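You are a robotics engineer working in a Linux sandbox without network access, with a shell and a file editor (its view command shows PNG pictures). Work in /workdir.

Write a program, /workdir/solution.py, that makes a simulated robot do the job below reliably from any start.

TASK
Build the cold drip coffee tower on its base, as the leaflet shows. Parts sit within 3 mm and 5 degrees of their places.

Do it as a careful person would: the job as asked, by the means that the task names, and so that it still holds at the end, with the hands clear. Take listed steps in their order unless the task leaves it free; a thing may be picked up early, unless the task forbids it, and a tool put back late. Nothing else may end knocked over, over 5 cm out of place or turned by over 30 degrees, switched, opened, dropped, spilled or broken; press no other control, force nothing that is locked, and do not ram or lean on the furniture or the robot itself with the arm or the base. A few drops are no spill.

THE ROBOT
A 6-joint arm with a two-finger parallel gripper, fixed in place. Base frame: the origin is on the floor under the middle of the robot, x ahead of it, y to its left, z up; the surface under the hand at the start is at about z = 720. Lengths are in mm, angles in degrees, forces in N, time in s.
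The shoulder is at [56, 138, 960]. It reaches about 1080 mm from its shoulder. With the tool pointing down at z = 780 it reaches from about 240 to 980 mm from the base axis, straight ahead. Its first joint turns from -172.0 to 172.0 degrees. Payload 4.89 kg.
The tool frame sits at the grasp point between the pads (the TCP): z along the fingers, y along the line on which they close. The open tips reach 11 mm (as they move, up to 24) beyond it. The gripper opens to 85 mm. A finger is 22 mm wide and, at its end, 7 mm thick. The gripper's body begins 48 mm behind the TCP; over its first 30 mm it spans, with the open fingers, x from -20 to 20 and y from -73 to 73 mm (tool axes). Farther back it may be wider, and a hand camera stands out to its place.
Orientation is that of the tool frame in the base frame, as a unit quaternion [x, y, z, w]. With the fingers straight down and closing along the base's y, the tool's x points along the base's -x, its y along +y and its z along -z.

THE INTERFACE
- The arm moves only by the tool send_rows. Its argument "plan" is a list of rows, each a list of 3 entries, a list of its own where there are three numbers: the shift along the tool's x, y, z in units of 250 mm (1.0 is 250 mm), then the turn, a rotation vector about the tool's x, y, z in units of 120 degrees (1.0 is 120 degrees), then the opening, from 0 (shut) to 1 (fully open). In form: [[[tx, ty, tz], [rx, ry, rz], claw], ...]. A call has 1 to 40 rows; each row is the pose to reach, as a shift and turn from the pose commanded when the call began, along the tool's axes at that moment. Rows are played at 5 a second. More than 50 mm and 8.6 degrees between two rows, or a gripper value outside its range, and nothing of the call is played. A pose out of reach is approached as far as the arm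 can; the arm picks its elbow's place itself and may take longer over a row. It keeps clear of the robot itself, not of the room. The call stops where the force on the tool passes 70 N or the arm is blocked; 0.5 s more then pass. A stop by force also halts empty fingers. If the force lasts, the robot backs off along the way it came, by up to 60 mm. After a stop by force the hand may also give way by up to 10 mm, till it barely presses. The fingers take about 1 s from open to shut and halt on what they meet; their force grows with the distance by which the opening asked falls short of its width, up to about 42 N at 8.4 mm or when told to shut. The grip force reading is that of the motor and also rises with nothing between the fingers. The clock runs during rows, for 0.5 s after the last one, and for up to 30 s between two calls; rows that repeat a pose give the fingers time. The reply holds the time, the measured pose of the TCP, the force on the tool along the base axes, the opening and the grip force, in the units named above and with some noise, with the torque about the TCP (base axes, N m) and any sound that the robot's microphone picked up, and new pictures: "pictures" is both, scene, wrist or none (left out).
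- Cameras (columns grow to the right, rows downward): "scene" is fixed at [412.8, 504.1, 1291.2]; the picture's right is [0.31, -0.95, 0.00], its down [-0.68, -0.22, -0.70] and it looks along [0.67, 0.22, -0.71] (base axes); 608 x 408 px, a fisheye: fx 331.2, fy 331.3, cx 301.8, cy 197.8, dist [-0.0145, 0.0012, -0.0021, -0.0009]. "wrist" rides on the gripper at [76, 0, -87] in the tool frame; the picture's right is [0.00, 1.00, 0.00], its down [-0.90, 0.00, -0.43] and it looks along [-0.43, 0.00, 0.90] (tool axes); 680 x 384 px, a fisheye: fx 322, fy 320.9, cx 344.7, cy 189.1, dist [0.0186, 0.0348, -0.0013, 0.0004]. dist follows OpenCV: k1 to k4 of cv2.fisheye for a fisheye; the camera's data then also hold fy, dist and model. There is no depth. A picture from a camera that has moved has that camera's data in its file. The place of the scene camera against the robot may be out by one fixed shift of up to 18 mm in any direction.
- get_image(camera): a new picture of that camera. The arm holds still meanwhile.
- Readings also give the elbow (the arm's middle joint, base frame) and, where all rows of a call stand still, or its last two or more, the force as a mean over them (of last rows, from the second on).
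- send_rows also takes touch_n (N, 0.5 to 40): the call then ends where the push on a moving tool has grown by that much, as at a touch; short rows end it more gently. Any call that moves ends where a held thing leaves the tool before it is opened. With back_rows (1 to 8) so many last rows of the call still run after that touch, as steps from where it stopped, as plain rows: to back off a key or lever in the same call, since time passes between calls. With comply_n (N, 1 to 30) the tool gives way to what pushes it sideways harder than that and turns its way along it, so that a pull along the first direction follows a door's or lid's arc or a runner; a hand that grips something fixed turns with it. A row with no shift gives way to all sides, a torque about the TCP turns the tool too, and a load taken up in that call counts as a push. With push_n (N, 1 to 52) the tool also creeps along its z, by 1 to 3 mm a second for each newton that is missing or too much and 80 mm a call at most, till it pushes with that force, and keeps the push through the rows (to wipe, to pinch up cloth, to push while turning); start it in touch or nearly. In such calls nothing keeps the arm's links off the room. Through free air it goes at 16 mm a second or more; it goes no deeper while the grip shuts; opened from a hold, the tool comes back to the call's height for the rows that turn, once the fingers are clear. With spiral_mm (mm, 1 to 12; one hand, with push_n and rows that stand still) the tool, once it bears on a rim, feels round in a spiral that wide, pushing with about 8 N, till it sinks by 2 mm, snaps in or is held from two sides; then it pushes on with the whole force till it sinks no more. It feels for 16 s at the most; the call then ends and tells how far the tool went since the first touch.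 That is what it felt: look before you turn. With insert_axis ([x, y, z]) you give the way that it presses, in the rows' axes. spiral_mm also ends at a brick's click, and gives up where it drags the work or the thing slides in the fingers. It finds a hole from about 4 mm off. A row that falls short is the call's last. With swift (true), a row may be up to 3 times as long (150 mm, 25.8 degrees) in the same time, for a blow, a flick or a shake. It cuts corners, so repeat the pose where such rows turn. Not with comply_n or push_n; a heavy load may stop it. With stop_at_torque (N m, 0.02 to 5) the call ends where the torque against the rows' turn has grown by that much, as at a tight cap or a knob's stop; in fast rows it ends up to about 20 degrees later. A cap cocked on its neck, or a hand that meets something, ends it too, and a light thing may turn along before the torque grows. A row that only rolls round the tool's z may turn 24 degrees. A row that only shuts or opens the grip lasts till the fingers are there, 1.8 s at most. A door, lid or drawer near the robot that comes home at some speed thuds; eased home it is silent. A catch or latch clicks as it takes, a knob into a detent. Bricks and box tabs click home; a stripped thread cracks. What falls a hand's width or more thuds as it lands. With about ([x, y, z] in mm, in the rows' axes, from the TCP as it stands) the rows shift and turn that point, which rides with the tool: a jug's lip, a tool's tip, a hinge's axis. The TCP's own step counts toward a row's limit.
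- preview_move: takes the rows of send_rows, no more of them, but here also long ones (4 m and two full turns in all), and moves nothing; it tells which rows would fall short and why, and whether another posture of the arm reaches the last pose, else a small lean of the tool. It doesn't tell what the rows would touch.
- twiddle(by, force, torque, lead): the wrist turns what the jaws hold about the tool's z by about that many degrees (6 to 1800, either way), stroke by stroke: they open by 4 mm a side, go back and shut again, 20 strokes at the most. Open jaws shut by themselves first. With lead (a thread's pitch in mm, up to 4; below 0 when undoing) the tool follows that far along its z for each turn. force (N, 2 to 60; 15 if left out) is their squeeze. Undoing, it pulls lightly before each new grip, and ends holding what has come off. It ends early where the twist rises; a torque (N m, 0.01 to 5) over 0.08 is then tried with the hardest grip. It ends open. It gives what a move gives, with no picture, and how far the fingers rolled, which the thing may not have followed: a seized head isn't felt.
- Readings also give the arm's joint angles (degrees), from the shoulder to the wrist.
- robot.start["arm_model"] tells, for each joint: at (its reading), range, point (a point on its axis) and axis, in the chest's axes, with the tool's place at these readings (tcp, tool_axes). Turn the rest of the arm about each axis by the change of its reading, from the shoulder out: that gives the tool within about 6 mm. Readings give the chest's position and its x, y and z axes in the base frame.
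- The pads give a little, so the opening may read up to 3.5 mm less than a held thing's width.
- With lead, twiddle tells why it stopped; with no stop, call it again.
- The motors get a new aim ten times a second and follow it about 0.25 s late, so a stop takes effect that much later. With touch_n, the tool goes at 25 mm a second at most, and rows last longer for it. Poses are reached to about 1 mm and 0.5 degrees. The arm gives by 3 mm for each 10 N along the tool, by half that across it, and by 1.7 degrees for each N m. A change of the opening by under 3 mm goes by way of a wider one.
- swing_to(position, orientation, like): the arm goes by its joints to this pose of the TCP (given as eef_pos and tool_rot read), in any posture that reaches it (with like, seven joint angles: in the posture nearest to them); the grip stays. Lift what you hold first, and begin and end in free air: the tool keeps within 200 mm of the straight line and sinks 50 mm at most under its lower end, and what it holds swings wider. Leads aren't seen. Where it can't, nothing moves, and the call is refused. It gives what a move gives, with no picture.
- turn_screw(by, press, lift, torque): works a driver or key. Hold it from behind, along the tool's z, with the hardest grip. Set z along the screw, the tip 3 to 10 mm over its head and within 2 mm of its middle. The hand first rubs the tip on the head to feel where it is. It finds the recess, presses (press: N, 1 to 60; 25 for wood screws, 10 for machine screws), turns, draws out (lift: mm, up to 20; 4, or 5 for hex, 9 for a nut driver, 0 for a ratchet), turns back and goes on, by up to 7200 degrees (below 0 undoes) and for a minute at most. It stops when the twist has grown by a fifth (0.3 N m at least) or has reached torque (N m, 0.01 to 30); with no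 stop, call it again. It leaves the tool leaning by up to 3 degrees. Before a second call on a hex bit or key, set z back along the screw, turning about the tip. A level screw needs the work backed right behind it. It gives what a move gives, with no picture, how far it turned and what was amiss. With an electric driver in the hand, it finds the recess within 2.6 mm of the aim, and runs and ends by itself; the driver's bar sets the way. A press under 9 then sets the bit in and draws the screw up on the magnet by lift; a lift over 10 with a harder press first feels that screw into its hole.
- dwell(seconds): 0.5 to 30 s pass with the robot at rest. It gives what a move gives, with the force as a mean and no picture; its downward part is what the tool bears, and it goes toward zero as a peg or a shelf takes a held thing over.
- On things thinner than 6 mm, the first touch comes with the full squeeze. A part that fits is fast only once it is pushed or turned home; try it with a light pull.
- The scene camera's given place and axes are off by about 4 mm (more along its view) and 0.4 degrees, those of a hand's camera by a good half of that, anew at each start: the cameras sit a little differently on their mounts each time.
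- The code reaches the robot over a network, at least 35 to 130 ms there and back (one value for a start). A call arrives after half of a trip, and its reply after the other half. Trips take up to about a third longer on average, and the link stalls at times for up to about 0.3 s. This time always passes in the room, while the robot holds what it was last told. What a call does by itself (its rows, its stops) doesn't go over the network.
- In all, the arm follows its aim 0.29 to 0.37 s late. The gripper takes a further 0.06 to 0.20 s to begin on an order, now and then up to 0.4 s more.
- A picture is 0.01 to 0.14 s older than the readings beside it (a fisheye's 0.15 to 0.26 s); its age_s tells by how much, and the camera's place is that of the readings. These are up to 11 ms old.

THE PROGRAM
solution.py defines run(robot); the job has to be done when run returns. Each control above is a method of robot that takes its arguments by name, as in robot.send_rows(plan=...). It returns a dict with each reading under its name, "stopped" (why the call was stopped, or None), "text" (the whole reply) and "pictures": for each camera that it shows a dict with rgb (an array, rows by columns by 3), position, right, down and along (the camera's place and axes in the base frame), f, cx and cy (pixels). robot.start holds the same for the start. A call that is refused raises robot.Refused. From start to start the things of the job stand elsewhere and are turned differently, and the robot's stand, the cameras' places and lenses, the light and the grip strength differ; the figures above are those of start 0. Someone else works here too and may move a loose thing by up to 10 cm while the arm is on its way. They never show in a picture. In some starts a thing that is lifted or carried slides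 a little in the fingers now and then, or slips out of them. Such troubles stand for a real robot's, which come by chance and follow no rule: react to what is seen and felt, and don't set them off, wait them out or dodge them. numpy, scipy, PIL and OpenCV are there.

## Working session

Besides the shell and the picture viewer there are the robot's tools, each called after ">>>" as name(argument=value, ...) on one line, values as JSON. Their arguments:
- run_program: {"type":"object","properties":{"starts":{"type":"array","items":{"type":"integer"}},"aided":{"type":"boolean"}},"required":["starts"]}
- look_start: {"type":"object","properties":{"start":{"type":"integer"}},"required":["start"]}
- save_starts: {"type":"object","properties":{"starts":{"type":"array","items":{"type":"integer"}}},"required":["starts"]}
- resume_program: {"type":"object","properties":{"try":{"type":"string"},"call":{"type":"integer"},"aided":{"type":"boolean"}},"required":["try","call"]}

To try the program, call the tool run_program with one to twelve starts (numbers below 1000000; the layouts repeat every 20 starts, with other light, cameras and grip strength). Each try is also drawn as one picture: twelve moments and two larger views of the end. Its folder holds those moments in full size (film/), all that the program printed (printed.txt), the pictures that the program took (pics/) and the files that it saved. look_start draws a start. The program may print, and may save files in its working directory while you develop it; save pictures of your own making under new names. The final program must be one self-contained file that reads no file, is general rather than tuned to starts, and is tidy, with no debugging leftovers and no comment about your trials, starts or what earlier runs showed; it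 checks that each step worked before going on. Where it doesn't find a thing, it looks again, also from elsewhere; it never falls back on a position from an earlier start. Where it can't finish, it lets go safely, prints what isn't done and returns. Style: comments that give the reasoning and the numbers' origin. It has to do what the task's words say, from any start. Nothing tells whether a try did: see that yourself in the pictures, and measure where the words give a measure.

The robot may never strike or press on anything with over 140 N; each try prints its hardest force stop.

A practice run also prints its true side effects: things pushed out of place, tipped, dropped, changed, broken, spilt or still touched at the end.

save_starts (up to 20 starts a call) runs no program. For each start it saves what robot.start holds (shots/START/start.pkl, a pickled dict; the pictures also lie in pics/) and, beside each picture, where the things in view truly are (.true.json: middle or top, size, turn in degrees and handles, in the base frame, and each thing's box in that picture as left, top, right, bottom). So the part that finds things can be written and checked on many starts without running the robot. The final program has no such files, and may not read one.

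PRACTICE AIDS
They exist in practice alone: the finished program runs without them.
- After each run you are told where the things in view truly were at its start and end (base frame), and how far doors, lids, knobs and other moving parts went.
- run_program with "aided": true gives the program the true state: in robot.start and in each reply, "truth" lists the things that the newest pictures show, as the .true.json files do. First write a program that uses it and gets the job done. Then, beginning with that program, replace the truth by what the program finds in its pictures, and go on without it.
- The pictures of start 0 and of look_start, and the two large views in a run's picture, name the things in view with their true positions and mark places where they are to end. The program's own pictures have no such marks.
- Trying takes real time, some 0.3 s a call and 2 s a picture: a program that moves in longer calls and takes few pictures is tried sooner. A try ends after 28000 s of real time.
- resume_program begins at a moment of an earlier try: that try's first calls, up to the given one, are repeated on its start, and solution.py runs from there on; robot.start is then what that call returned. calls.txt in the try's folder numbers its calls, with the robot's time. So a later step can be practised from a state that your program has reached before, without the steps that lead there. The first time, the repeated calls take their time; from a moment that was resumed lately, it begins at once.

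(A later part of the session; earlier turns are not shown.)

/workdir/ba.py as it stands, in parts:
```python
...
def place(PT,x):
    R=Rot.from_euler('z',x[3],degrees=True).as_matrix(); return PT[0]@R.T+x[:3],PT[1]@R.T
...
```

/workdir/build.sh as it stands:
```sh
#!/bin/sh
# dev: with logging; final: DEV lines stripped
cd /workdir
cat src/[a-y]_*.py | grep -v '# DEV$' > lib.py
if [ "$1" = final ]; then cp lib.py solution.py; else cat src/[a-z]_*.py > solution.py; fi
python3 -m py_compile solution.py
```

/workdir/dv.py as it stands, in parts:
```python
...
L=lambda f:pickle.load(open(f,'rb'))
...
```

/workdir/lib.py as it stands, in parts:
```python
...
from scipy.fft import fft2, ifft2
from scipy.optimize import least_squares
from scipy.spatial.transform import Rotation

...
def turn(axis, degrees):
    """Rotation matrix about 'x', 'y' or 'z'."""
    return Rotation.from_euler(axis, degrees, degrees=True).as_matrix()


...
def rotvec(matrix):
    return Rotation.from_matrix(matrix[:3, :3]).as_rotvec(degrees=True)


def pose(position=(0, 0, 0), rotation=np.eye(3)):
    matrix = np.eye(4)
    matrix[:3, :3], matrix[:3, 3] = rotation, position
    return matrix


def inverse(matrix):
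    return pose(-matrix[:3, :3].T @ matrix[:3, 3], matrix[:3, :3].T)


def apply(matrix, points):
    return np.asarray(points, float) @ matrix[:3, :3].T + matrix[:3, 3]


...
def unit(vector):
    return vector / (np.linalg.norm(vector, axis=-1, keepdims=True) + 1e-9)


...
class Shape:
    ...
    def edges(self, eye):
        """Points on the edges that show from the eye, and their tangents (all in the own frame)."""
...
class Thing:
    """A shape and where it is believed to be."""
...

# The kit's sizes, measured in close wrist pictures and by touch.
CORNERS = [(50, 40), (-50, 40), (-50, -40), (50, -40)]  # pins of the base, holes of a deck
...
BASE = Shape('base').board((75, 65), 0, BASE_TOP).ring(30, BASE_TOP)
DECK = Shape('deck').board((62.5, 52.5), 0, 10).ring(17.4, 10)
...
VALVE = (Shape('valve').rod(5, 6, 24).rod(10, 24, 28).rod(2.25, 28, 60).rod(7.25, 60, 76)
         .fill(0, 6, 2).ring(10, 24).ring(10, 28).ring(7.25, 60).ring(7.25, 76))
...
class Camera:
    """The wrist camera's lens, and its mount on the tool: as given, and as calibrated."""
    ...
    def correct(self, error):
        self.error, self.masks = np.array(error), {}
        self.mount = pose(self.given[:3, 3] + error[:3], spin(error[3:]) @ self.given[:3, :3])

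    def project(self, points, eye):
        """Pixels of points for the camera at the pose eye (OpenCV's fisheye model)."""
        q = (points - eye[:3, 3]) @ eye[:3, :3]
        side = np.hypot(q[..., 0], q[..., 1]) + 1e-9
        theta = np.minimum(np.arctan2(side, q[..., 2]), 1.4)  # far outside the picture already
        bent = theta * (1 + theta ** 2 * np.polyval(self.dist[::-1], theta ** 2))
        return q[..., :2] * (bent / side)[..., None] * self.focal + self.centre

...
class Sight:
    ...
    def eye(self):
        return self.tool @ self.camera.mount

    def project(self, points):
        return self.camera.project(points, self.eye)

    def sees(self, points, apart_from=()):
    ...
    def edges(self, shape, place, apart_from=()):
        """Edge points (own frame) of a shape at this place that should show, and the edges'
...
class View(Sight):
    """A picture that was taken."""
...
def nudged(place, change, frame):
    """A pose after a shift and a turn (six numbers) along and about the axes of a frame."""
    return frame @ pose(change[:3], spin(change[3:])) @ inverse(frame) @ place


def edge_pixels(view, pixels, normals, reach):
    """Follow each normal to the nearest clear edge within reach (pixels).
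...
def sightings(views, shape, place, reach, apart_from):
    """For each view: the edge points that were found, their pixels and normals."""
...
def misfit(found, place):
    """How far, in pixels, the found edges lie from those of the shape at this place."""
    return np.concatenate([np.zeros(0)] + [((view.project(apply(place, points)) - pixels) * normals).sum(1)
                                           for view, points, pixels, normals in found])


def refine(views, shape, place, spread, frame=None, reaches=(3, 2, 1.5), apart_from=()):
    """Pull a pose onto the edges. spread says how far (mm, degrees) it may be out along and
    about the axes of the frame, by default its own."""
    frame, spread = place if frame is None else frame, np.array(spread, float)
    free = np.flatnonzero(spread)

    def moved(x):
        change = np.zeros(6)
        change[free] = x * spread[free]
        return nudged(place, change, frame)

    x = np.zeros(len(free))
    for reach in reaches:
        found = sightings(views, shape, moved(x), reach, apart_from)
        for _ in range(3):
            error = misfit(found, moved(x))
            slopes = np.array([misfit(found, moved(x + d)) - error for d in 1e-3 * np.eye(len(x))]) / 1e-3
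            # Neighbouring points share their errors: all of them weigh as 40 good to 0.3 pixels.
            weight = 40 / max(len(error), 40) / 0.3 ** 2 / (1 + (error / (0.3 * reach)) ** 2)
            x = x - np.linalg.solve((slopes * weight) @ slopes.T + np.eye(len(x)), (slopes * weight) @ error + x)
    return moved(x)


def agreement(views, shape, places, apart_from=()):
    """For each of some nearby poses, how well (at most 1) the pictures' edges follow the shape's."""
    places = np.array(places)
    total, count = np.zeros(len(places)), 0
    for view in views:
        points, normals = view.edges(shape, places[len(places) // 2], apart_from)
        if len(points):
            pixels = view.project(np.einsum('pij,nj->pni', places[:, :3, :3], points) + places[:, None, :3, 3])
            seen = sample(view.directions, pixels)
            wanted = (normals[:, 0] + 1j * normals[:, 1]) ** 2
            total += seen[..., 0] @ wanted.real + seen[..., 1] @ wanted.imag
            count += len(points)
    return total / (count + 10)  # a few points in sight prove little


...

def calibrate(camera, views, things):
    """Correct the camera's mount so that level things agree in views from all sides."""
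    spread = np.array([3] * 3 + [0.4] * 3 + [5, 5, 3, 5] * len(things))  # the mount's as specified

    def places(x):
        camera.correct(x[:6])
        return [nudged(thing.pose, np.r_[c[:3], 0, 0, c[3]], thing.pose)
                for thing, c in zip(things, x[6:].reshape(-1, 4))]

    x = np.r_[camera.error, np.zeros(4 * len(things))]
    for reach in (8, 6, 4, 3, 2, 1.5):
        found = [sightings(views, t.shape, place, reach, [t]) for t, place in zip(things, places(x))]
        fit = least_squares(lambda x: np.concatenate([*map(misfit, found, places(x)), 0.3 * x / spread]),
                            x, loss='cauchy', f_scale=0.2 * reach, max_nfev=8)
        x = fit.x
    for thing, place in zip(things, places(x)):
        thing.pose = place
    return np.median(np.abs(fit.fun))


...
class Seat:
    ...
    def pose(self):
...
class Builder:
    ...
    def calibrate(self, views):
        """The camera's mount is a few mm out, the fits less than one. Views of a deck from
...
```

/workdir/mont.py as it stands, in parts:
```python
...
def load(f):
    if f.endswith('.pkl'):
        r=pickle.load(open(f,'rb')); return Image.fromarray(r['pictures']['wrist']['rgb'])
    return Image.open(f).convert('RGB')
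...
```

```bash
cd /workdir; cut -c1-190 runs/010_start44/log.txt | grep -v 'File\|~~\|self\.' | head -150
```

```text
[32 v13] calib [ 0.8  1.  -7.5 -0.  -0.3 -0.2] [np.float64(733.2557541226718), np.float64(733.2505024795179)]
[32 v13] found cork ring 0.81 [663.5 173.2] ERR [0.5 0.2 0.5] tilt 0
[32 v13] found drip spreader 0.80 [450.2 420.6] ERR [1.2 0.6 0. ] tilt 0
[32 v13] found reservoir 0.69 [771.9 206.4] ERR [-0.1  0.4  0. ] tilt 0
[32 v13] found catch glass 0.67 [421.1 314.9] ERR [ 0.1 -0.1  0. ] tilt 0
[32 v13] found lid 0.66 [435.1 168.6] 
[32 v13] found coffee chamber 0.55 [588.4  92. ] ERR [1.4 0.  0. ] tilt 0
[32 v13] found valve 0.45 [295.5 315.3] 
[37 v15]  fit base 2 0.63 moved [-0.1  0.2  0. ] tilt  ERR [ 0.4 -0.3  0.5] tilt 0
[37 v15] take catch glass [421.1 314.9 720. ] yaw,pitch [30.  0.] open 72.60
[39 v16]  fit catch glass 1 0.69 moved [ 0.2 -0.2  0. ] tilt  ERR [ 0.2 -0.4  0. ] tilt 0
[41 v17]  fit catch glass 1 0.65 moved [-0.2  0.1  0. ] tilt  ERR [ 0.1 -0.3  0. ] tilt 0
[41 v17]  fit catch glass 2 0.68 moved [ 0.1 -0.   0. ] tilt  ERR [ 0.2 -0.3  0. ] tilt 0
[44 v17] grip 56.50 34.40 miss [ 0.5  0.4 -0. ] F [0.4, -0.3, 0.8]
[45 v17] put 75.94 [15.  0.]
[47 v18] hold 0.57 [ 0.  -0.2  0.2 -0.2 -1.3  0. ] 0.68 [-0.   0.1 -2.1  0.1  0.  -0. ] w 56.50 ERR [-0.7  0.3  0.1] tilt 0
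[47 v18]  fit base 1 0.59 moved [-0.2 -0.   0. ] tilt  ERR [ 0.2 -0.3  0.5] tilt 0
[49 v19] hold 0.61 [ 0.1  0.  -0.1  0.   0.1 -0. ] 0.61 [ 0.1  0.  -0.1  0.1  0.1  0. ] w 56.50 ERR [-0.5 -0.2  2. ] tilt 0
[51 v19] down [0. 0.] short 0.17 off [ 0.8 -0.6] F [0.5, -0.3, 0.2] True
[55 v20]  fit catch glass 1 0.61 moved [ 1.2 -0.7  0. ] tilt  ERR [-0.6 -0.   2. ] tilt 0
[55 v20] take cork ring [663.5 173.2 720. ] yaw,pitch [0. 0.] open 74.60
[57 v21]  fit cork ring 1 0.82 moved [0.2 0.1 0. ] tilt  ERR [0.7 0.3 0.5] tilt 0
[59 v22]  fit cork ring 1 0.72 moved [0.2 0.5 0. ] tilt  ERR [1.  0.7 0.5] tilt 0
[59 v22]  fit cork ring 2 0.81 moved [-0.1 -0.2  0. ] tilt  ERR [0.9 0.6 0.5] tilt 0
[62 v22] grip 58.80 35.30 miss [0.1 0.4 0.7] F [-0.2, 0.6, 1.0]
[63 v22] put 54.26 [15.  0.]
[65 v23] hold 0.69 [-0.5  0.1 -0.   0.2 -0.5 -0. ] 0.68 [-0.3  0.2 -0.4 -0.  -0.4 -0. ] w 58.80 ERR [ 0.4 -0.1 -0.3] tilt 0
[65 v23]  fit catch glass 1 0.75 moved [0.3 0.1 0. ] tilt  ERR [-0.3  0.1  2. ] tilt 0
[67 v24] hold 0.74 [ 0.  -0.  -0.1  0.2 -0.  -0. ] 0.74 [-0.  -0.  -0.1  0.4 -0.1 -0. ] w 58.80 ERR [ 1.2  0.6 -0.2] tilt 0
[69 v24] down [0. 0.] short 2.21 off [-0.1  0.1] F [0.4, -0.1, 0.0] True
[72 v24] down [1.1 0. ] short -1.89 off [ 0.1 -0.3] F [-0.6, -0.5, 1.7] False
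[76 v25]  fit cork ring 1 0.70 moved [-0.4 -0.7  0. ] tilt  ERR [-0.8 -0.6  3.5] tilt 0
[76 v25] take pale post [282.8 430.4 730. ] yaw,pitch [3.1 0. ] open 33
[78 v26]  fit pale post 1 0.68 moved [-3.2 -0.3  0. ] tilt [-0.8  2.1] ERR [-1.2  0.1 -0. ] tilt 0
[80 v27]  fit pale post 1 0.71 moved [1.1 0.  0. ] tilt [-0.9  1.7] ERR [-0.5  0.3 -0. ] tilt 0
[80 v27]  fit pale post 2 0.74 moved [0.8 0.  0. ] tilt [-0.6  1.2] ERR [-0.2  0.3 -0. ] tilt 0
[83 v27] grip 17.00 35.70 miss [-0.1  0.2 -0.5] F [0.0, 0.0, 1.2]
[84 v27] put 23.05 [15.  0.]
[86 v28] hold 0.59 [-1.1  0.1  0.   0.  -0.7 -0. ] 0.61 [-0.5  0.1 -1.8  0.  -0.7 -0. ] w 17.00 ERR [1.7 0.7 0.2] tilt 1
[86 v28]  fit base 1 0.50 moved [0.5 0.2 0. ] tilt  ERR [ 0.7 -0.1  0.5] tilt 0
[88 v29] hold 0.54 [-0.2 -0.   0.1 -0.   0.   0. ] 0.54 [ 0.6 -0.  -1.2 -0.  -0.1 -0. ] w 17.00 ERR [2.1 0.6 0.1] tilt 0
[90 v29] down [0. 0.] short 11.00 off [0.3 0.2] F [0.5, 0.0, 0.5] True
[93 v29] down [1.1 0. ] short -0.30 off [0.2 0.3] F [-0.6, -0.1, -0.1] True
[97 v30]  fit pale post 1 0.65 moved [0.9 0.4 0. ] tilt [ 0.2 -0.4] ERR [ 1.2  0.4 -0. ] tilt 0
[97 v30] take pale post [356.3 434.4 730. ] yaw,pitch [3.1 0. ] open 33
[100 v31]  fit pale post 1 0.64 moved [-3.3 -0.3  0. ] tilt [-0.9  2. ] ERR [-0.9  0.2 -0. ] tilt 0
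[105 v32]  fit pale post 1 0.68 moved [ 1.2 -0.1  0. ] tilt [-0.8  1.5] ERR [-0.3  0.2 -0. ] tilt 0
[105 v32]  fit pale post 2 0.71 moved [ 1. -0.  0.] tilt [-0.5  1. ] ERR [ 0.2  0.2 -0. ] tilt 0
[108 v32] grip 16.90 36.00 miss [ 0.1 -0.   0.2] F [-0.8, -0.5, 0.2]
[109 v32] put 15.11 [-45.   0.]
[111 v33] hold 0.49 [-0.4  0.2 -0.1 -0.3 -1.2  0. ] 0.58 [-3.1  0.2  1.1 -0.2  0.4 -0. ] w 16.90 ERR [ 1.3 -0.  -0. ] tilt 1
[111 v33]  fit base 1 0.49 moved [0.2 0.3 0. ] tilt  ERR [0.8 0.2 0.5] tilt 0
[113 v34] hold 0.66 [-0.  -0.  -0.   0.2 -0.1 -0. ] 0.68 [ 1.4 -0.  -1.3  0.2 -0.8 -0. ] w 16.90 ERR [ 2.2 -2.2 -0.7] tilt 2
[115 v34] down [0. 0.] short -0.77 off [ 0.8 -1.4] F [-0.1, -1.1, -0.1] True
[120 v35]  fit pale post 1 0.63 moved [ 0.2 -1.1  0. ] tilt [-0.1 -0. ] ERR [ 0.3 -0.8 -0. ] tilt 0
[120 v35] take pale post [352.3 507.8 730. ] yaw,pitch [3.1 0. ] open 33
[122 v36]  fit pale post 1 0.68 moved [ 1.4 -0.6  0. ] tilt [ 0.1 -0.6] ERR [ 1.2 -0.7 -0. ] tilt 0
[124 v37]  fit pale post 1 0.68 moved [0.3 0.2 0. ] tilt [ 0.1 -0.5] ERR [ 1.6 -0.5 -0. ] tilt 0
[124 v37]  fit pale post 2 0.72 moved [ 0.4 -0.   0. ] tilt [ 0.3 -0.9] ERR [ 1.6 -0.5 -0. ] tilt 0
[127 v37] grip 16.80 36.00 miss [0.4 0.2 0.7] F [0.2, -0.6, -0.1]
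[128 v37] put 22.55 [15.  0.]
[130 v38] hold 0.54 [0.4 0.1 0.4 0.1 0.5 0. ] 0.56 [ 0.2  0.2 -2.4  0.1  1.3 -0. ] w 16.80 ERR [ 0.9  0.7 -0.8] tilt 1
[130 v38]  fit base 1 0.54 moved [ 0.1 -0.8  0. ] tilt  ERR [ 0.9 -0.6  0.5] tilt 0
[132 v39] hold 0.55 [-0.2  0.   0.2  0.   0.1 -0. ] 0.58 [-3.   0.   3.   0.1  1.6  0. ] w 16.80 ERR [ 0.8 -0.2 -1. ] tilt 1
[134 v39] down [0. 0.] short 10.55 off [ 0.2 -0.2] F [-0.2, -0.3, 0.8] True
[137 v39] down [1.1 0. ] short -0.95 off [0.1 0.2] F [0.4, 0.2, 0.1] True
[141 v40]  fit pale post 1 0.65 moved [ 0.7 -0.   0. ] tilt [ 0.1 -0.3] ERR [ 1.3 -0.  -0. ] tilt 0
[141 v40] take pale post [425.7 511.8 730. ] yaw,pitch [3.1 0. ] open 33
[143 v41]  fit pale post 1 0.64 moved [ 0.9 -0.3  0. ] tilt [ 0.  -0.4] ERR [ 1.3 -0.4 -0. ] tilt 0
[145 v42]  fit pale post 1 0.69 moved [0.6 0.1 0. ] tilt [-0.  -0.2] ERR [ 2.1 -0.3 -0. ] tilt 0
[145 v42]  fit pale post 2 0.69 moved [ 0.5 -0.   0. ] tilt [ 0.1 -0.6] ERR [ 2.1 -0.3 -0. ] tilt 0
[148 v42] grip 16.80 35.50 miss [ 0.4 -0.  -0.3] F [-0.2, 0.2, 0.1]
[149 v42] put 12.94 [15.  0.]
[151 v43] hold 0.57 [0.1 0.2 0.1 0.3 0.9 0. ] 0.57 [ 0.3  0.2 -1.5  0.3  1.2 -0. ] w 16.80 ERR [ 1.2  1.  -0.6] tilt 1
[151 v43]  fit base 1 0.64 moved [ 0.8 -0.4  0. ] tilt  ERR [ 1.7 -1.   0.5] tilt 0
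[153 v44] hold 0.57 [-0.3 -0.   0.1 -0.   0.2  0. ] 0.60 [ 1.  -0.  -2.5  0.  -0.2 -0. ] w 16.80 ERR [1.2 0.9 0. ] tilt 0
[155 v44] down [0. 0.] short -0.08 off [0.2 0.6] F [-0.2, -0.3, 0.2] True
[159 v45]  fit pale post 1 0.69 moved [0.3 0.8 0. ] tilt [ 0.1 -0.2] ERR [ 0.9  0.6 -0. ] tilt 0
[159 v45] take deck [571.2 458.6 732. ] yaw,pitch [-46.4   0. ] open 55
[161 v46]  fit deck 1 0.79 moved [-0.1 -0.6  0. ] tilt  ERR [ 0.2 -0.   0. ] tilt 0
[163 v47]  fit deck 1 0.74 moved [-0.1  0.2  0. ] tilt  ERR [0.1 0.2 0. ] tilt 0
[163 v47]  fit deck 2 0.80 moved [ 0.1 -0.1  0. ] tilt  ERR [0.1 0.1 0. ] tilt 0
[166 v47] grip 37.90 35.50 miss [-0.4  0.  -0.6] F [0.5, 0.3, 0.1]
[170 v47] put 13.58 [-36.6   0. ]
[175 v48] hold 0.76 [-0.1 -0.1 -1.   0.4 -0.6 -0. ] 0.75 [-0.1 -0.1 -1.1  0.3 -0.5 -0. ] w 37.90 ERR [ 0.  -0.2  1. ] tilt 0
[175 v48]  fit pale post 1 0.70 moved [-1.   0.5  0. ] tilt [ 0.3 -0.2] ERR [ 0.3  0.8 -0. ] tilt 0
[175 v48]  fit pale post 1 0.51 moved [-0.  -0.1  0. ] tilt [-0.5  0.1] ERR [ 0.6 -0.8 -0. ] tilt 0
[175 v48]  fit pale post 1 0.54 moved [0.1 0.4 0. ] tilt [-0. -0.] ERR [ 1.7  0.4 -0. ] tilt 0
[175 v48]  fit pale post 1 0.60 moved [-0.9  0.5  0. ] tilt [0.  0.1] ERR [ 0.3  1.1 -0. ] tilt 0
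[177 v49] hold 0.75 [ 0.1  0.1 -0.2 -0.1  0.2 -0. ] 0.75 [ 0.1  0.1 -0.3 -0.2  0.3  0. ] w 37.90 ERR [ 0.6 -0.2  1.8] tilt 0
[179 v49] down [0. 0.] short 1.96 off [ 0.2 -0.7] F [0.4, 0.6, 0.0] True
[183 v50]  fit deck 1 0.74 moved [ 0.3 -0.9  0. ] tilt  ERR [ 0.4 -0.1 -0. ] tilt 0
[183 v50] take coffee chamber [588.4  92.  720. ] yaw,pitch [0. 0.] open 67.60
[185 v51]  fit coffee chamber 1 0.64 moved [-0.7  0.3  0. ] tilt  ERR [0.8 0.4 0. ] tilt 0
[187 v52]  fit coffee chamber 1 0.60 moved [ 0.1 -0.   0. ] tilt  ERR [0.9 0.3 0. ] tilt 0
[187 v52]  fit coffee chamber 2 0.63 moved [-0.1  0.   0. ] tilt  ERR [0.8 0.3 0. ] tilt 0
[190 v52] grip 50.70 35.10 miss [-0.  -0.2 -0.1] F [0.1, 0.2, -0.6]
[191 v52] put 33.26 [15.  0.]
[193 v53] hold 0.62 [ 0.   0.1 -0.6 -0.1 -0.6  0. ] 0.64 [ 0.6  0.1 -1.8 -0.1 -0.8  0. ] w 50.70 ERR [0.8 0.3 0.1] tilt 0
[193 v53]  fit deck 1 0.77 moved [-0.6  1.   0. ] tilt  ERR [-0.2  1.  -0. ] tilt 0
[195 v54] hold 0.58 [ 0.3  0.1 -0.9 -0.  -0.2 -0. ] 0.57 [ 0.5  0.1 -1.1 -0.  -0.2 -0. ] w 50.70 ERR [-0.3  0.6  2.1] tilt 0
[200 v54] down [0. 0.] short 1.36 off [0.8 0.1] F [-0.3, -0.6, 0.4] True
[204 v55]  fit coffee chamber 1 0.70 moved [1.4 0.1 0. ] tilt  ERR [ 0.1  0.  -0. ] tilt 0
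[204 v55] take drip spreader [450.2 420.6 720. ] yaw,pitch [15.  0.] open 25.40
[206 v56]  fit drip spreader 1 0.69 moved [-0.1 -0.1  0. ] tilt  ERR [1.  0.4 0. ] tilt 0
[208 v57]  fit drip spreader 1 0.77 moved [-0.2  0.2  0. ] tilt  ERR [0.8 0.6 0. ] tilt 0
[208 v57]  fit drip spreader 2 0.77 moved [ 0.1 -0.1  0. ] tilt  ERR [0.9 0.5 0. ] tilt 0
[211 v57] grip 9.60 35.00 miss [ 0.4 -0.4 -0.8] F [0.4, -0.1, 0.6]
[212 v57] put 56.87 [15.  0.]
[214 v58] hold 0.59 [-0.6  0.3  0.   0.   0.3 -0. ] 0.57 [-1.4  0.3  0.7 -0.   1.8 -0. ] w 9.60 ERR [1.  0.2 0.8] tilt 0
[214 v58]  fit coffee chamber 1 0.69 moved [-0.7  0.5  0. ] tilt  ERR [-0.6  0.5 -0. ] tilt 0
[216 v59] hold 0.56 [ 0.1 -0.1 -0.  -0.   0.3 -0. ] 0.56 [ 0.1 -0.1 -0.   0.   0.2  0. ] w 9.60 ERR [ 1.  -0.1  0.3] tilt 0
[218 v59] down [0. 0.] short -0.40 off [-0.6 -0.1] F [0.2, 0.5, 1.2] True
[222 v60]  fit drip spreader 1 0.65 moved [-1.2 -0.4  0. ] tilt  ERR [0.2 0.  0.5] tilt 0
[222 v60] take dark post [321.5 395.7 730. ] yaw,pitch [33.1  0. ] open 33
[224 v61]  fit dark post 1 0.63 moved [1.  0.9 0. ] tilt [ 0.2 -0.2] ERR [1.3 1.5 0.5] tilt 0
[226 v62]  fit dark post 1 0.71 moved [0.3 0.  0. ] tilt [ 0.1 -0.1] ERR [1.7 1.6 0.5] tilt 0
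[226 v62]  fit dark post 2 0.71 moved [0.2 0.2 0. ] tilt [ 0.3 -0.3] ERR [1.6 1.6 0.5] tilt 0
[229 v62] grip 17.00 35.20 miss [-0.3  0.2 -0.1] F [-0.1, 0.5, -0.1]
[230 v62] put 29.18 [15.  0.]
[232 v63] hold 0.57 [-0.1  0.1  0.3 -0.1  0.9 -0. ] 0.60 [-0.4  0.1 -0.6 -0.1  1.3 -0. ] w 17.00 ERR [ 1.6  0.5 -0.4] tilt 0
[232 v63]  fit pale post 1 0.37 moved [-1.2 -0.7  0. ] tilt [-0.1 -0.2] ERR [-0.7  0.5 -0. ] tilt 0
[234 v64] hold 0.56 [ 0.1  0.  -0.1  0.1 -0.1 -0. ] 0.61 [ 2.2  0.  -3.3  0.1 -0.9 -0. ] w 17.00 ERR [ 1.5  0.4 -0.6] tilt 1
[236 v64] down [0. 0.] short 0.13 off [ 0.4 -0.4] F [1.0, 0.1, 0.5] True
[240 v65]  fit dark post 1 0.72 moved [ 0.6 -0.2  0. ] tilt [-0.1 -0.1] ERR [ 0.6  0.6 -0.5] tilt 0
[240 v65] take dark post [317.6 469.1 730. ] yaw,pitch [48.1  0. ] open 33
[242 v66]  fit dark post 1 0.68 moved [-1.  -1.1  0. ] tilt [-1.6  0.5] ERR [0.5 0.3 0.5] tilt 0
[244 v67]  fit dark post 1 0.74 moved [0.2 0.3 0. ] tilt [-1.1  0.4] ERR [0.4 0.2 0.5] tilt 0
[244 v67]  fit dark post 2 0.75 moved [0.3 0.3 0. ] tilt [-0.9  0.3] ERR [0.6 0.4 0.5] tilt 0
[247 v67] grip 16.80 35.80 miss [ 0.3  0.4 -0.5] F [-0.5, 0.0, 0.2]
[248 v67] put 21.08 [-0.  0.]
[250 v68] hold 0.60 [-0.6  0.1  0.2  0.1 -0.6 -0. ] 0.58 [ 0.   0.1 -1.2  0.1 -0.7 -0. ] w 16.80 ERR [ 1.4  0.4 -0.4] tilt 1
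[250 v68]  fit pale post 1 0.42 moved [-0.4  0.   0. ] tilt [0.2 0.2] ERR [-0.2 -1.2 -0. ] tilt 0
[252 v69] hold 0.63 [-0.1 -0.1  0.2 -0.1  0.  -0. ] 0.63 [ 0.1 -0.  -0.1 -0.1 -0.   0. ] w 16.80 ERR [1.5 0.2 0.4] tilt 0
[254 v69] down [0. 0.] short 0.11 off [ 0.5 -0.2] F [0.4, 0.1, -0.3] True
[258 v70]  fit dark post 1 0.64 moved [ 0.7 -0.2  0. ] tilt [ 0.3 -0.3] ERR [ 1.2  0.1 -0.5] tilt 0
[258 v70] take dark post [391.  473.1 730. ] yaw,pitch [48.1  0. ] open 33
[260 v71]  fit dark post 1 0.69 moved [0.8 1.  0. ] tilt [ 0.2 -0.1] ERR [0.6 1.  0.5] tilt 0
[262 v72]  fit dark post 1 0.71 moved [0.3 0.1 0. ] tilt [ 0.4 -0.2] ERR [0.7 0.9 0.5] tilt 0
[262 v72]  fit dark post 2 0.74 moved [0.2 0.3 0. ] tilt [ 0.6 -0.3] ERR [0.7 1.  0.5] tilt 0
[265 v72] grip 16.50 35.80 miss [-0.3 -0.4  0.6] F [1.1, 0.3, -0.9]
[266 v72] put 27.71 [15.  0.]
[268 v73] hold 0.60 [-0.1  0.2  0.4  0.2  0.8 -0. ] 0.63 [-0.1  0.2 -0.8  0.2  1.  -0. ] w 16.50 ERR [ 1.   0.1 -0.5] tilt 1
[268 v73]  fit pale post 1 0.35 moved [-1.  -0.1  0. ] tilt [0.3 0.3] ERR [-0.1 -0.1 -0. ] tilt 0
[270 v74] hold 0.60 [-0.7 -0.   0.1 -0.   0.4  0. ] 0.60 [-1.1 -0.   0.5 -0.   0.6 -0. ] w 16.50 ERR [ 1.6  0.2 -0.8] tilt 0
[272 v74] down [0. 0.] short -0.31 off [ 0.  -0.1] F [0.3, 0.0, 1.1] True
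[276 v75]  fit dark post 1 0.57 moved [ 0.8 -0.4  0. ] tilt [ 0.6 -0.6] ERR [ 0.7 -0.  -0.5] tilt 0
[276 v75] take dark post [387.  546.5 730. ] yaw,pitch [48.1  0. ] open 33
[281 v76]  fit dark post 1 0.69 moved [0.9 1.1 0. ] tilt [ 0.4 -0.2] ERR [0.6 1.3 0.5] tilt 0
[283 v77]  fit dark post 1 0.66 moved [-0. -0.  0.] tilt [ 0.2 -0.1] ERR [0.7 1.4 0.5] tilt 0
```

```bash
cd /workdir && cat >> dv.py <<'E'
def shapes():
    import lib
    return {v.name:v for v in vars(lib).values() if isinstance(v,lib.Shape)}
def reply(d,n):
    r=L(f'{d}/v{n:03d}.pkl'); p=r['pictures']['wrist']; p['rgb']=cv2.imdecode(p['rgb'],cv2.IMREAD_COLOR); return r
def camera(d):
    import lib
    return lib.Camera(reply(d,1))
def view(d,n,cam,things=True):
    import lib
    r=reply(d,n); S=shapes()
    th=[lib.Thing(S[a],b) for a,b in r['things']] if things else []
    v=lib.View(cam,r,th); v.r=r; v.th=th; v.n=n; return v
def stream(f):
    out=[]
    with open(f,'rb') as h:
        while True:
            try: out.append(pickle.load(h))
            except EOFError: return out
def own(v,name,place):
    c=[t for t in v.th if t.shape.name==name]
    return [min(c,key=lambda t:np.linalg.norm(t.pose[:3,3]-place[:3,3]))] if c else []
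E
cat > t3.py <<'E'
from lib import *
from dv import *
for d in sorted(glob.glob('runs/010_start4[124]')):
    cam=camera(d); r=reply(d,14); cam.correct(r['error']); print(d,cam.error)
    vs=[view(d,n,cam,False) for n in range(1,14)]
    D=[p for a,p in r['things'] if a=='deck']
    for mode in ('free z','fixed z','fixed z+dims','dims+lens','free z+dims+lens'):
        cam.correct(r['error']); f0=camera(d).focal; c0=camera(d).centre
        def setup(x):
            cam.correct(x[:6]); cam.focal=f0*(1+x[18]/100); cam.centre=c0+x[19:21]
            out=[]
            for p,c in zip(D,x[6:14].reshape(2,4)):
                q=nudged(p,np.r_[c[:2],0,0,0,c[3]],p); q[2,3]=732+c[2]; out.append(q)
            return out
        def warp(P,x):
            P=P.copy(); r=np.hypot(P[:,0],P[:,1]); hole=r<18; side=(abs(P[:,0])>62)|(abs(P[:,1])>52); sm=~hole&~side
            P[hole,:2]*=(1+x[14]/17.4); P[side,:2]+=x[15]*np.sign(P[side,:2])*(abs(P[side,:2])>[62,52])
            c=np.sign(P[sm,:2])*[50,40]; P[sm,:2]=c+(P[sm,:2]-c)*(1+x[16]/4.65); P[side,2]+=x[17]
            return P
        z=3 if 'free z' in mode else .01; dm=1 if 'dims' in mode else .001; ln=2 if 'lens' in mode else .001
        sp=np.r_[3,3,3,.4,.4,.4,5,5,z,5,5,5,z,5,dm,dm,dm,dm,ln,ln,ln]
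        x=np.r_[r['error'],np.zeros(15)]
        for reach in(4,3,2,1.5):
            F=[sightings(vs,DECK,p,reach,()) for p in setup(x)]
            def res(x,split=False):
                out=[[((v.project(apply(p,warp(P,x)))-px)*n).sum(1) for v,P,px,n in f] for f,p in zip(F,setup(x))]
                return out if split else np.concatenate([a for o in out for a in o]+[.3*x/sp])
            o=least_squares(res,x,loss='cauchy',f_scale=.2*reach,max_nfev=10); x=o.x
        print(f'{mode:18s}',x[:6],'z',x[[8,12]],'dims',x[14:18],'lens',x[18:],f'{np.median(abs(o.fun)):.3f}',np.array([p[:2,3] for p in setup(x)]).ravel())
        if mode=='fixed z+dims':
            sh={}
            for f,o in zip(F,res(x,True)):
                for (v,P,px,n),e in zip(f,o): sh.setdefault(v.n,[]).append((n,e))
            print('   ',{k:np.round(least_squares(lambda d:np.vstack([a for a,b in w])@d-np.concatenate([b for a,b in w]),[0,0],loss='cauchy',f_scale=.3).x,1).tolist() for k,w in sorted(sh.items()) if k>7})
E
python3 t3.py
```

```text
runs/010_start41 [ 3.27 -0.11 -4.72  0.14 -0.19 -0.02]
free z             [ 3.7   0.08 -4.26  0.14 -0.19 -0.02] z [1.43 1.49] dims [-0. -0.  0. -0.] lens [ 0. -0. -0.] 0.191 [726.97 305.55 616.67 415.92]
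fixed z            [ 3.83  0.08 -2.69  0.14 -0.23 -0.02] z [-0.  0.] dims [-0. -0.  0. -0.] lens [ 0. -0. -0.] 0.189 [726.91 305.54 616.65 415.9 ]
fixed z+dims       [ 3.65  0.09 -4.01  0.14 -0.18 -0.02] z [1.24 1.34] dims [-0.04 -0.1   0.   -0.08] lens [-0. -0. -0.] 0.187 [726.91 305.57 616.67 415.9 ]
    {8: [0.2, 0.0], 9: [-0.0, -0.0], 10: [-0.1, -0.1], 11: [-0.1, -0.1], 12: [0.1, 0.0], 13: [-0.3, 0.1]}
dims+lens          [ 3.75 -0.11 -2.55  0.35 -0.13  0.07] z [0. 0.] dims [-0.03 -0.1   0.01 -0.09] lens [-0.   -1.52 -0.52] 0.184 [726.88 305.64 616.64 415.91]
free z+dims+lens   [ 3.62 -0.09 -3.81  0.34 -0.15  0.07] z [1.22 1.25] dims [-0.03 -0.1   0.01 -0.1 ] lens [-0.02 -1.45 -0.22] 0.186 [726.91 305.65 616.65 415.92]
runs/010_start42 [ 1.87 -0.03 -5.89  0.01 -0.16  0.34]
free z             [ 2.2   0.33 -5.75  0.01 -0.19  0.34] z [-0.11  0.05] dims [ 0. -0.  0. -0.] lens [ 0.14 -0.   -0.  ] 0.175 [727.04 376.16 616.71 486.54]
fixed z            [ 2.2   0.33 -5.85  0.01 -0.19  0.34] z [-0.    0.13] dims [ 0. -0.  0. -0.] lens [ 0.14 -0.    0.  ] 0.174 [727.04 376.16 616.71 486.54]
fixed z+dims       [ 2.04  0.3  -5.58  0.   -0.18  0.34] z [-0.    0.15] dims [-0.01 -0.11  0.05 -0.08] lens [ 0.09 -0.    0.  ] 0.177 [726.96 376.22 616.7  486.55]
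    {8: [0.0, -0.0], 9: [-0.0, -0.0], 10: [-0.2, -0.1], 11: [0.0, 0.0], 12: [0.1, 0.1], 13: [-0.3, -0.1]}
dims+lens          [ 2.03  0.11 -5.42  0.22 -0.19  0.44] z [-0.1  0. ] dims [ 0.   -0.12  0.06 -0.06] lens [ 0.08 -1.57  0.08] 0.173 [726.95 376.25 616.68 486.55]
free z+dims+lens   [ 2.01  0.11 -5.54  0.23 -0.2   0.44] z [0.01 0.13] dims [-0.   -0.12  0.06 -0.07] lens [ 0.08 -1.63  0.14] 0.173 [726.96 376.25 616.69 486.55]
runs/010_start44 [ 0.81  0.95 -7.48 -0.02 -0.26 -0.21]
free z             [ 0.7   1.03 -7.78 -0.02 -0.24 -0.22] z [1.81 1.75] dims [-0.   -0.   -0.13 -0.  ] lens [-0.1 -0.   0. ] 0.224 [678.62 345.37 571.01 458.3 ]
fixed z            [ 0.99  1.02 -6.24 -0.02 -0.29 -0.21] z [ 0. -0.] dims [-0.   -0.   -0.13 -0.  ] lens [-0. -0. -0.] 0.237 [678.61 345.27 570.98 458.29]
fixed z+dims       [ 0.59  1.07 -7.83 -0.02 -0.23 -0.22] z [2.06 2.06] dims [-0.17 -0.03 -0.16 -0.22] lens [-0.13 -0.    0.  ] 0.218 [678.61 345.41 571.02 458.32]
    {8: [0.2, 0.1], 9: [-0.1, -0.2], 10: [0.0, 0.0], 11: [-0.0, -0.1], 12: [-0.0, 0.2], 13: [-0.1, -0.1]}
dims+lens          [ 0.81  0.99 -5.69  0.04 -0.22 -0.19] z [ 0. -0.] dims [-0.17 -0.03 -0.14 -0.22] lens [-0.11 -0.44 -0.43] 0.221 [678.59 345.38 571.   458.3 ]
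free z+dims+lens   [ 0.54  1.   -7.97  0.06 -0.24 -0.19] z [2.26 2.24] dims [-0.17 -0.03 -0.15 -0.24] lens [-0.15 -0.55  0.08] 0.214 [678.61 345.43 571.01 458.33]
```

```bash
cd /workdir && python3 - <<'E'
s=open('src/c_vision.py').read()
a=s.index("def refine("); b=s.index("def agreement(")
s=s[:a]+'''def settle(misfits, x, reach, worth):
    """Gauss-Newton steps on x, which counts in units of its prior spread; outliers fade out.
    Neighbouring points share their errors, so all weigh as `worth` points good to 0.3 pixels."""
    for _ in range(3):
        error = misfits(x)
        slopes = np.array([misfits(x + d) - error for d in 1e-3 * np.eye(len(x))]) / 1e-3
        weighted = slopes * worth / max(len(error), worth) / 0.3 ** 2 / (1 + (error / (0.3 * reach)) ** 2)
        x = x - np.linalg.solve(weighted @ slopes.T + np.eye(len(x)), weighted @ error + x)
    return x


def refine(views, shape, place, spread, frame=None, reaches=(3, 2, 1.5), apart_from=()):
    """Pull a pose onto the edges. spread says how far (mm, degrees) it may be out along and
    about the axes of the frame, by default its own."""
    frame = place if frame is None else frame
    scale = np.diag(spread)[np.flatnonzero(spread)]
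    x = np.zeros(len(scale))
    for reach in reaches:
        found = sightings(views, shape, nudged(place, x @ scale, frame), reach, apart_from)
        x = settle(lambda x: misfit(found, nudged(place, x @ scale, frame)), x, reach, 40)
    return nudged(place, x @ scale, frame)


'''+s[b:]
a=s.index("def calibrate(")
s=s[:a]+'''def calibrate(camera, views, things):
    """Correct the camera's mount so that level things of known height agree in all the views."""
    def places(x):
        camera.correct(x[:6] * (3, 3, 4, 0.3, 0.3, 0.3))  # the mount's spread, as specified
        return [t.pose @ pose((5 * dx, 5 * dy, 0), turn('z', 3 * yaw))
                for t, (dx, dy, yaw) in zip(things, x[6:].reshape(-1, 3))]

    x = np.zeros(6 + 3 * len(things))
    for reach in (12, 9, 6, 4, 3, 2, 1.5):
        found = [sightings(views, t.shape, place, reach, [t]) for t, place in zip(things, places(x))]
        x = settle(lambda x: np.concatenate([*map(misfit, found, places(x))]), x, reach, 400)
    for thing, place in zip(things, places(x)):
        thing.pose = place
'''
open('src/c_vision.py','w').write(s)
s=open('src/a_head.py').read().replace("from scipy.optimize import least_squares\n","")
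open('src/a_head.py','w').write(s)
E
./build.sh
cat > t4.py <<'E'
from lib import *
from dv import *
for d in sorted(glob.glob('runs/010_start4[124]')):
    cam=camera(d); r=reply(d,8)
    vs=[view(d,n,cam,False) for n in range(1,14)]
    th=[Thing(DECK,p) for a,p in r['things'] if a=='deck']
    calibrate(cam,vs,th); print(d,cam.error,[t.pose[:3,3] for t in th],[agreement([v],DECK,[th[0].pose])[0].round(2) for v in vs[7:]])
    pickle.dump(cam.error,open(d+'/err.pkl','wb'))
E
python3 t4.py
cat > dimfit.py <<'E'
# fit radius/height of each edge element of standing loose parts over all views in which they stand still
from lib import *
from dv import *
from scipy.optimize import least_squares
S=shapes(); names=sys.argv[2].split(','); data={n:[] for n in names}
def elements(shape,P,T):
    cs=np.array([(0,0)]+(CORNERS if shape in(BASE,DECK) else []),float)
    c=cs[np.linalg.norm(P[:,None,:2]-cs,axis=-1).argmin(1)]; d=P[:,:2]-c; r=np.linalg.norm(d,axis=1); out=d/r[:,None]; keys=[]
    for i in range(len(P)):
        if shape in(BASE,DECK) and (abs(P[i,0])>62 or abs(P[i,1])>52):
            k=int(abs(T[i,0])>.5); keys.append(('side',k,P[i,2])); out[i]=0; out[i,k]=np.sign(P[i,k])
        elif T[i,2]>.5: keys.append(('wall',round(r[i],2),0))
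        else: keys.append(('ring',round(r[i],2),P[i,2]))
    return keys,out
for d in sorted(glob.glob(sys.argv[1])):
    cam=camera(d); cam.correct(L(d+'/err.pkl') if glob.glob(d+'/err.pkl') else reply(d,14)['error'])
    N=len(glob.glob(d+'/v*.pkl'))
    if N<20: continue
    V=[view(d,n,cam) for n in range(1,N+1)]
    for v in V[:13]: v.screens=V[13].screens; v.th=V[13].th
    for t in V[13].th:
        if t.shape.name not in data: continue
        vs=[]
        for v in V:
            o=own(v,t.shape.name,t.pose)[0]
            if np.linalg.norm(o.pose[:3,3]-t.pose[:3,3])>5: break
            if t.shape is BASE and v.n>17: break
            if np.linalg.norm(v.eye[:3,3]-t.pose[:3,3])<330 and len(v.edges(t.shape,t.pose,[o])[0])>25: vs.append((v,o))
        ap=[o for v,o in vs]; vs=[v for v,o in vs]
        p=t.pose.copy()
        if t.shape is DECK: p[2,3]=732
        p=refine(vs,t.shape,p,(2,2,0,0,0,2*(t.shape in(BASE,DECK,VALVE))),pose(p[:3,3]),apart_from=ap)
        if agreement(vs,t.shape,[p],ap)[0]>.35: data[t.shape.name].append((vs,p,ap))
for n,inst in data.items():
    sh=S[n]; keys={}; g=np.zeros(60); X=np.zeros((len(inst),6)); free=[0,1,5] if sh in (BASE,DECK) else [0,1,3,4] if 'post' in n else [0,1,2,3,4,5] if sh is VALVE else [0,1]
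    for reach in(2.5,2,1.5,1.5):
        obs=[]
        for i,(vs,p,ap) in enumerate(inst):
            q=nudged(p,X[i],pose(p[:3,3]))
            for v in vs:
                P,T=sh.edges(apply(inverse(q),v.eye[:3,3])); ok=v.sees(apply(q,P),ap); P,T=P[ok],T[ok]
                if len(P)<5: continue
                ks,out=elements(sh,P,T); idx=np.array([keys.setdefault(k,len(keys)) for k in ks])
                W=P+np.c_[out*g[2*idx][:,None],g[2*idx+1]]
                px=v.project(apply(q,W)); nr=unit(v.project(apply(q,W+.1*T))-px)[:,::-1]*(1,-1)
                off,ok=edge_pixels(v,px,nr,reach); obs.append((i,v,P[ok],out[ok],idx[ok],(px+off[:,None]*nr)[ok],nr[ok],idx))
        K=2*len(keys)
        def res(x):
            g=x[:K]; Y=np.zeros((len(inst),6)); Y[:,free]=x[K:].reshape(len(inst),-1); Q=[nudged(p,y,pose(p[:3,3])) for (_,p,_),y in zip(inst,Y)]
            return np.concatenate([((v.project(apply(Q[i],P+np.c_[out*g[2*idx][:,None],g[2*idx+1]]))-px)*nr).sum(1) for i,v,P,out,idx,px,nr,_ in obs]+[.1*x])
        o=least_squares(res,np.r_[g[:K],X[:,free].ravel()],loss='cauchy',f_scale=.4,max_nfev=6); g[:K]=o.x[:K]; X[:,free]=o.x[K:].reshape(len(inst),-1)
    e=o.fun[:-len(o.x)]; idx=np.concatenate([b[4] for b in obs]); al=np.concatenate([b[7] for b in obs])
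    print(n,len(inst),'inst',len(obs),'views')
    for k,j in keys.items(): print(f'   {k[0]} {k[1]:.2f} z{k[2]:.1f} -> r {(k[1] if k[0]!="side" else 0)+g[2*j]:.2f} z {k[2]+g[2*j+1]:.2f}  good {(abs(e[idx==j])<.5).sum()/(al==j).sum():.2f} n {(al==j).sum()}')
    if 'post' in n or sh is VALVE: print(np.array([np.r_[rotvec(nudged(p,x,pose(p[:3,3])))[:2]] if sh is not VALVE else np.r_[nudged(p,x,pose(p[:3,3]))[2,2:4]] for (_,p,_),x in zip(inst,X)]).T)
E
export OMP_NUM_THREADS=1; python3 dimfit.py 'runs/010_*' 'base,deck,catch glass,cork ring,lid' > o0.txt 2>&1 & python3 dimfit.py 'runs/010_*' 'coffee chamber,drip spreader,reservoir,pale post,dark post,valve' > o1.txt 2>&1; wait; cat o0.txt o1.txt
```

```text
runs/010_start41 [ 3.82  0.06 -2.69  0.14 -0.23 -0.02] [array([616.65, 415.9 , 732.  ]), array([726.91, 305.53, 732.  ])] [np.float64(0.78), np.float64(0.78), np.float64(0.87), np.float64(0.89), np.float64(0.76), np.float64(0.79)]
runs/010_start42 [ 1.95  0.32 -5.25  0.01 -0.18  0.34] [array([616.71, 486.54, 732.  ]), array([726.97, 376.24, 732.  ])] [np.float64(0.82), np.float64(0.81), np.float64(0.84), np.float64(0.89), np.float64(0.76), np.float64(0.74)]
runs/010_start44 [ 0.94  1.   -6.24 -0.02 -0.28 -0.21] [array([678.6 , 345.27, 732.  ]), array([570.98, 458.28, 732.  ])] [np.float64(0.76), np.float64(0.69), np.float64(0.85), np.float64(0.87), np.float64(0.68), np.float64(0.71)]
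Traceback (most recent call last):
  File "/workdir/dimfit.py", line 16, in <module>
    cam=camera(d); cam.correct(L(d+'/err.pkl') if glob.glob(d+'/err.pkl') else reply(d,14)['error'])
  File "/workdir/dv.py", line 31, in camera
    return lib.Camera(reply(d,1))
                      ~~~~~^^^^^
  File "/workdir/dv.py", line 28, in reply
    r=L(f'{d}/v{n:03d}.pkl'); p=r['pictures']['wrist']; p['rgb']=cv2.imdecode(p['rgb'],cv2.IMREAD_COLOR); return r
  File "/workdir/dv.py", line 5, in <lambda>
    L=lambda f:pickle.load(open(f,'rb'))
                           ~~~~^^^^^^^^
FileNotFoundError: [Errno 2] No such file or directory: 'runs/010_start48/v001.pkl'
Traceback (most recent call last):
  File "/workdir/dimfit.py", line 16, in <module>
    cam=camera(d); cam.correct(L(d+'/err.pkl') if glob.glob(d+'/err.pkl') else reply(d,14)['error'])
  File "/workdir/dv.py", line 31, in camera
    return lib.Camera(reply(d,1))
                      ~~~~~^^^^^
  File "/workdir/dv.py", line 28, in reply
    r=L(f'{d}/v{n:03d}.pkl'); p=r['pictures']['wrist']; p['rgb']=cv2.imdecode(p['rgb'],cv2.IMREAD_COLOR); return r
  File "/workdir/dv.py", line 5, in <lambda>
    L=lambda f:pickle.load(open(f,'rb'))
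                           ~~~~^^^^^^^^
FileNotFoundError: [Errno 2] No such file or directory: 'runs/010_start48/v001.pkl'
```

```bash
cd /workdir && export OMP_NUM_THREADS=1; python3 dimfit.py 'runs/010_start4[124]' 'base,deck,catch glass,cork ring,lid' > o0.txt 2>&1 & OMP_NUM_THREADS=1 python3 dimfit.py 'runs/010_start4[124]' 'coffee chamber,drip spreader,reservoir,pale post,dark post,valve' > o1.txt 2>&1; wait; cat o0.txt o1.txt; python3 - <<'E'
from dv import *
for k,r in stream('runs/010_start48/moves.pkl'): print(len(k['plan']),np.array(k['plan'][-1][0])*250,np.array(k['plan'][-1][1])*120,r['eef_pos'],r['tool_rot'],r['joint angles'],r['text'].split('\n')[1][:100])
E
```

```text
base 3 inst 26 views
   side 0.00 z21.0 -> r -1.24 z 20.98  good 0.73 n 510
   side 1.00 z21.0 -> r -1.13 z 20.90  good 0.79 n 608
   ring 30.00 z21.0 -> r 29.70 z 20.57  good 0.70 n 979
   ring 4.00 z32.0 -> r 2.78 z 33.20  good 0.47 n 918
   wall 4.00 z0.0 -> r 3.91 z -0.04  good 0.81 n 403
deck 6 inst 99 views
   side 1.00 z10.0 -> r -0.06 z 10.00  good 0.73 n 2196
   side 0.00 z10.0 -> r -0.04 z 10.05  good 0.82 n 2237
   ring 4.65 z10.0 -> r 4.66 z 10.13  good 0.87 n 3872
   ring 17.40 z10.0 -> r 17.36 z 10.05  good 0.91 n 2243
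catch glass 3 inst 10 views
   ring 28.30 z66.0 -> r 28.45 z 65.43  good 0.53 n 459
   ring 25.50 z66.0 -> r 25.92 z 66.04  good 0.60 n 423
   ring 25.40 z6.0 -> r 25.58 z 5.23  good 0.63 n 440
   ring 28.30 z0.5 -> r 28.21 z 0.31  good 0.45 n 483
   wall 28.30 z0.0 -> r 28.61 z 0.02  good 0.65 n 235
cork ring 3 inst 17 views
   ring 29.30 z15.0 -> r 29.28 z 14.69  good 0.79 n 674
   ring 11.00 z15.0 -> r 11.00 z 14.56  good 0.75 n 313
   ring 29.30 z5.0 -> r 29.64 z 6.83  good 0.49 n 338
   wall 29.30 z0.0 -> r 28.95 z -0.00  good 0.64 n 81
lid 3 inst 21 views
   ring 31.30 z10.5 -> r 31.98 z 10.14  good 0.70 n 881
   ring 31.30 z5.0 -> r 29.75 z 2.27  good 0.43 n 451
   ring 8.40 z27.5 -> r 8.52 z 26.77  good 0.70 n 299
   wall 9.00 z0.0 -> r 8.40 z -0.01  good 0.42 n 115
coffee chamber 3 inst 30 views
   ring 25.80 z76.0 -> r 26.12 z 75.46  good 0.65 n 1060
   ring 23.30 z76.0 -> r 23.36 z 76.16  good 0.59 n 990
   ring 22.80 z49.5 -> r 22.64 z 49.20  good 0.72 n 1070
   ring 25.80 z14.0 -> r 26.03 z 15.99  good 0.43 n 1218
   wall 25.80 z0.0 -> r 26.01 z -0.92  good 0.81 n 528
drip spreader 3 inst 40 views
   ring 21.80 z3.0 -> r 21.77 z 2.97  good 0.90 n 1428
   ring 4.70 z39.5 -> r 4.10 z 39.21  good 0.55 n 570
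   ring 4.70 z3.0 -> r 4.74 z 2.93  good 0.82 n 357
   wall 4.70 z0.0 -> r 4.82 z 0.00  good 0.78 n 589
reservoir 3 inst 24 views
   ring 28.00 z17.0 -> r 28.02 z 17.05  good 0.78 n 913
   ring 31.00 z13.0 -> r 30.84 z 13.69  good 0.63 n 994
   ring 5.80 z17.0 -> r 5.54 z 17.14  good 0.78 n 307
   wall 31.00 z0.0 -> r 30.95 z -0.00  good 0.85 n 393
   ring 31.00 z74.0 -> r 30.75 z 73.97  good 0.62 n 707
   ring 28.20 z74.0 -> r 28.31 z 74.18  good 0.63 n 649
pale post 12 inst 86 views
   ring 8.50 z88.0 -> r 8.33 z 88.51  good 0.48 n 1313
   ring 4.00 z109.0 -> r 4.08 z 110.08  good 0.37 n 937
   wall 8.50 z0.0 -> r 8.28 z -0.01  good 0.80 n 2601
   wall 4.00 z0.0 -> r 3.80 z 0.42  good 0.76 n 738
[[-0.09 -0.03 -0.06 -0.05  2.82 -0.55  0.17  0.11  0.   -0.03 -0.15 -0.07]
 [-0.08 -0.04 -0.02 -0.02  1.21 -0.46 -0.11 -0.07 -0.13 -0.06  0.13 -0.1 ]]
dark post 12 inst 127 views
   ring 8.50 z100.0 -> r 8.31 z 100.51  good 0.47 n 2109
   ring 4.00 z110.0 -> r 3.73 z 111.52  good 0.39 n 1475
   wall 8.50 z0.0 -> r 8.24 z -5.43  good 0.84 n 4226
   wall 4.00 z0.0 -> r 3.87 z 0.27  good 0.72 n 673
[[-0.1  -0.03 -0.06 -0.02 -0.01 -0.14  0.26  0.03 -0.1  -0.12 -0.16 -0.07]
 [-0.05 -0.02 -0.15 -0.16  0.02 -0.34 -0.01 -0.09 -0.13 -0.07 -0.06 -0.14]]
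valve 3 inst 20 views
   ring 10.00 z24.0 -> r 9.75 z 25.10  good 0.69 n 282
   ring 10.00 z28.0 -> r 9.54 z 27.37  good 0.62 n 345
   ring 7.25 z60.0 -> r 6.93 z 60.90  good 0.60 n 264
   ring 7.25 z76.0 -> r 7.14 z 73.59  good 0.63 n 277
   wall 5.00 z0.0 -> r 3.87 z -1.37  good 0.45 n 151
   wall 10.00 z0.0 -> r 9.76 z 0.94  good 0.74 n 74
   wall 2.25 z0.0 -> r 0.50 z 0.27  good 0.36 n 261
   wall 7.25 z0.0 -> r 7.32 z 0.02  good 0.91 n 157
[[ -0.04  -0.04  -0.06]
 [730.56 731.01 731.62]]
19 [-423.93 -427.3    22.48] [ 0. 10.  0.] [153.6, 368.6, 1021.2] [0.0, 1.0, -0.01, -0.004] [55.3, -16.0, 0.0, 121.3, 104.2, 90.3, 55.2] eef_pos: [153.6, 368.6, 1021.2]
1 [0. 0. 0.] [0. 0. 0.] [153.4, 368.8, 1021.2] [0.0, 1.0, -0.01, -0.004] [55.4, -15.9, 0.0, 121.3, 104.2, 90.3, 55.3] eef_pos: [153.4, 368.8, 1021.2]
1 [0. 0. 0.] [0. 0. 0.] [153.4, 368.8, 1021.2] [0.0, 1.0, -0.01, -0.004] [55.4, -15.9, 0.0, 121.3, 104.2, 90.3, 55.3] eef_pos: [153.4, 368.8, 1021.2]
1 [0. 0. 0.] [0. 0. 0.] [153.4, 368.8, 1021.2] [0.0, 1.0, -0.01, -0.004] [55.4, -15.9, 0.0, 121.3, 104.2, 90.3, 55.3] eef_pos: [153.4, 368.8, 1021.2]
```

```bash
cd /workdir && python3 - <<'E'
from dv import *
k,r=stream('runs/010_start48/moves.pkl')[0]; print(r['text']); print([np.round(np.array(p[0])*250).tolist() for p in k['plan']][:6])
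import json; print(json.load(open('runs/010_start48/pics/000_wrist.json'))['position'])
E
cat runs/010_start48/calls.txt
```

```text
t: 1.7
eef_pos: [153.6, 368.6, 1021.2]
tool_rot: [0.0, 1.0, -0.01, -0.004]
contact_force: [0.0, -0.4, -0.4]
torque: [0.01, 0.01, -0.01]
width: 85.3
grip_force: 0.1
joint angles: [55.3, -16.0, 0.0, 121.3, 104.2, 90.3, 55.2]
elbow: [-14.1, -94.4, 1367.0]
out of reach, approached as far as the arm can: row 5 (row 5: the arm would meet the robot's body; short by 22.0 mm and 0.0 degrees)
joints allow a turn about the tool's z of: [120.0, -230.0]
chest position: [0.0, 0.1, 959.9]
chest axes: [[1.0, 0.0, 0.0], [0.0, 1.0, 0.0], [0.0, 0.0, 1.0]]
[[-3.0, -3.0, 0.0], [-13.0, -13.0, 1.0], [-28.0, -29.0, 2.0], [-48.0, -49.0, 3.0], [-73.0, -73.0, 4.0], [-100.0, -101.0, 5.0]]
[19.9, 427.4, 1110.7]
1 1.7 s send_rows
2 2.6 s send_rows
3 3.5 s send_rows
4 4.4 s send_rows
```

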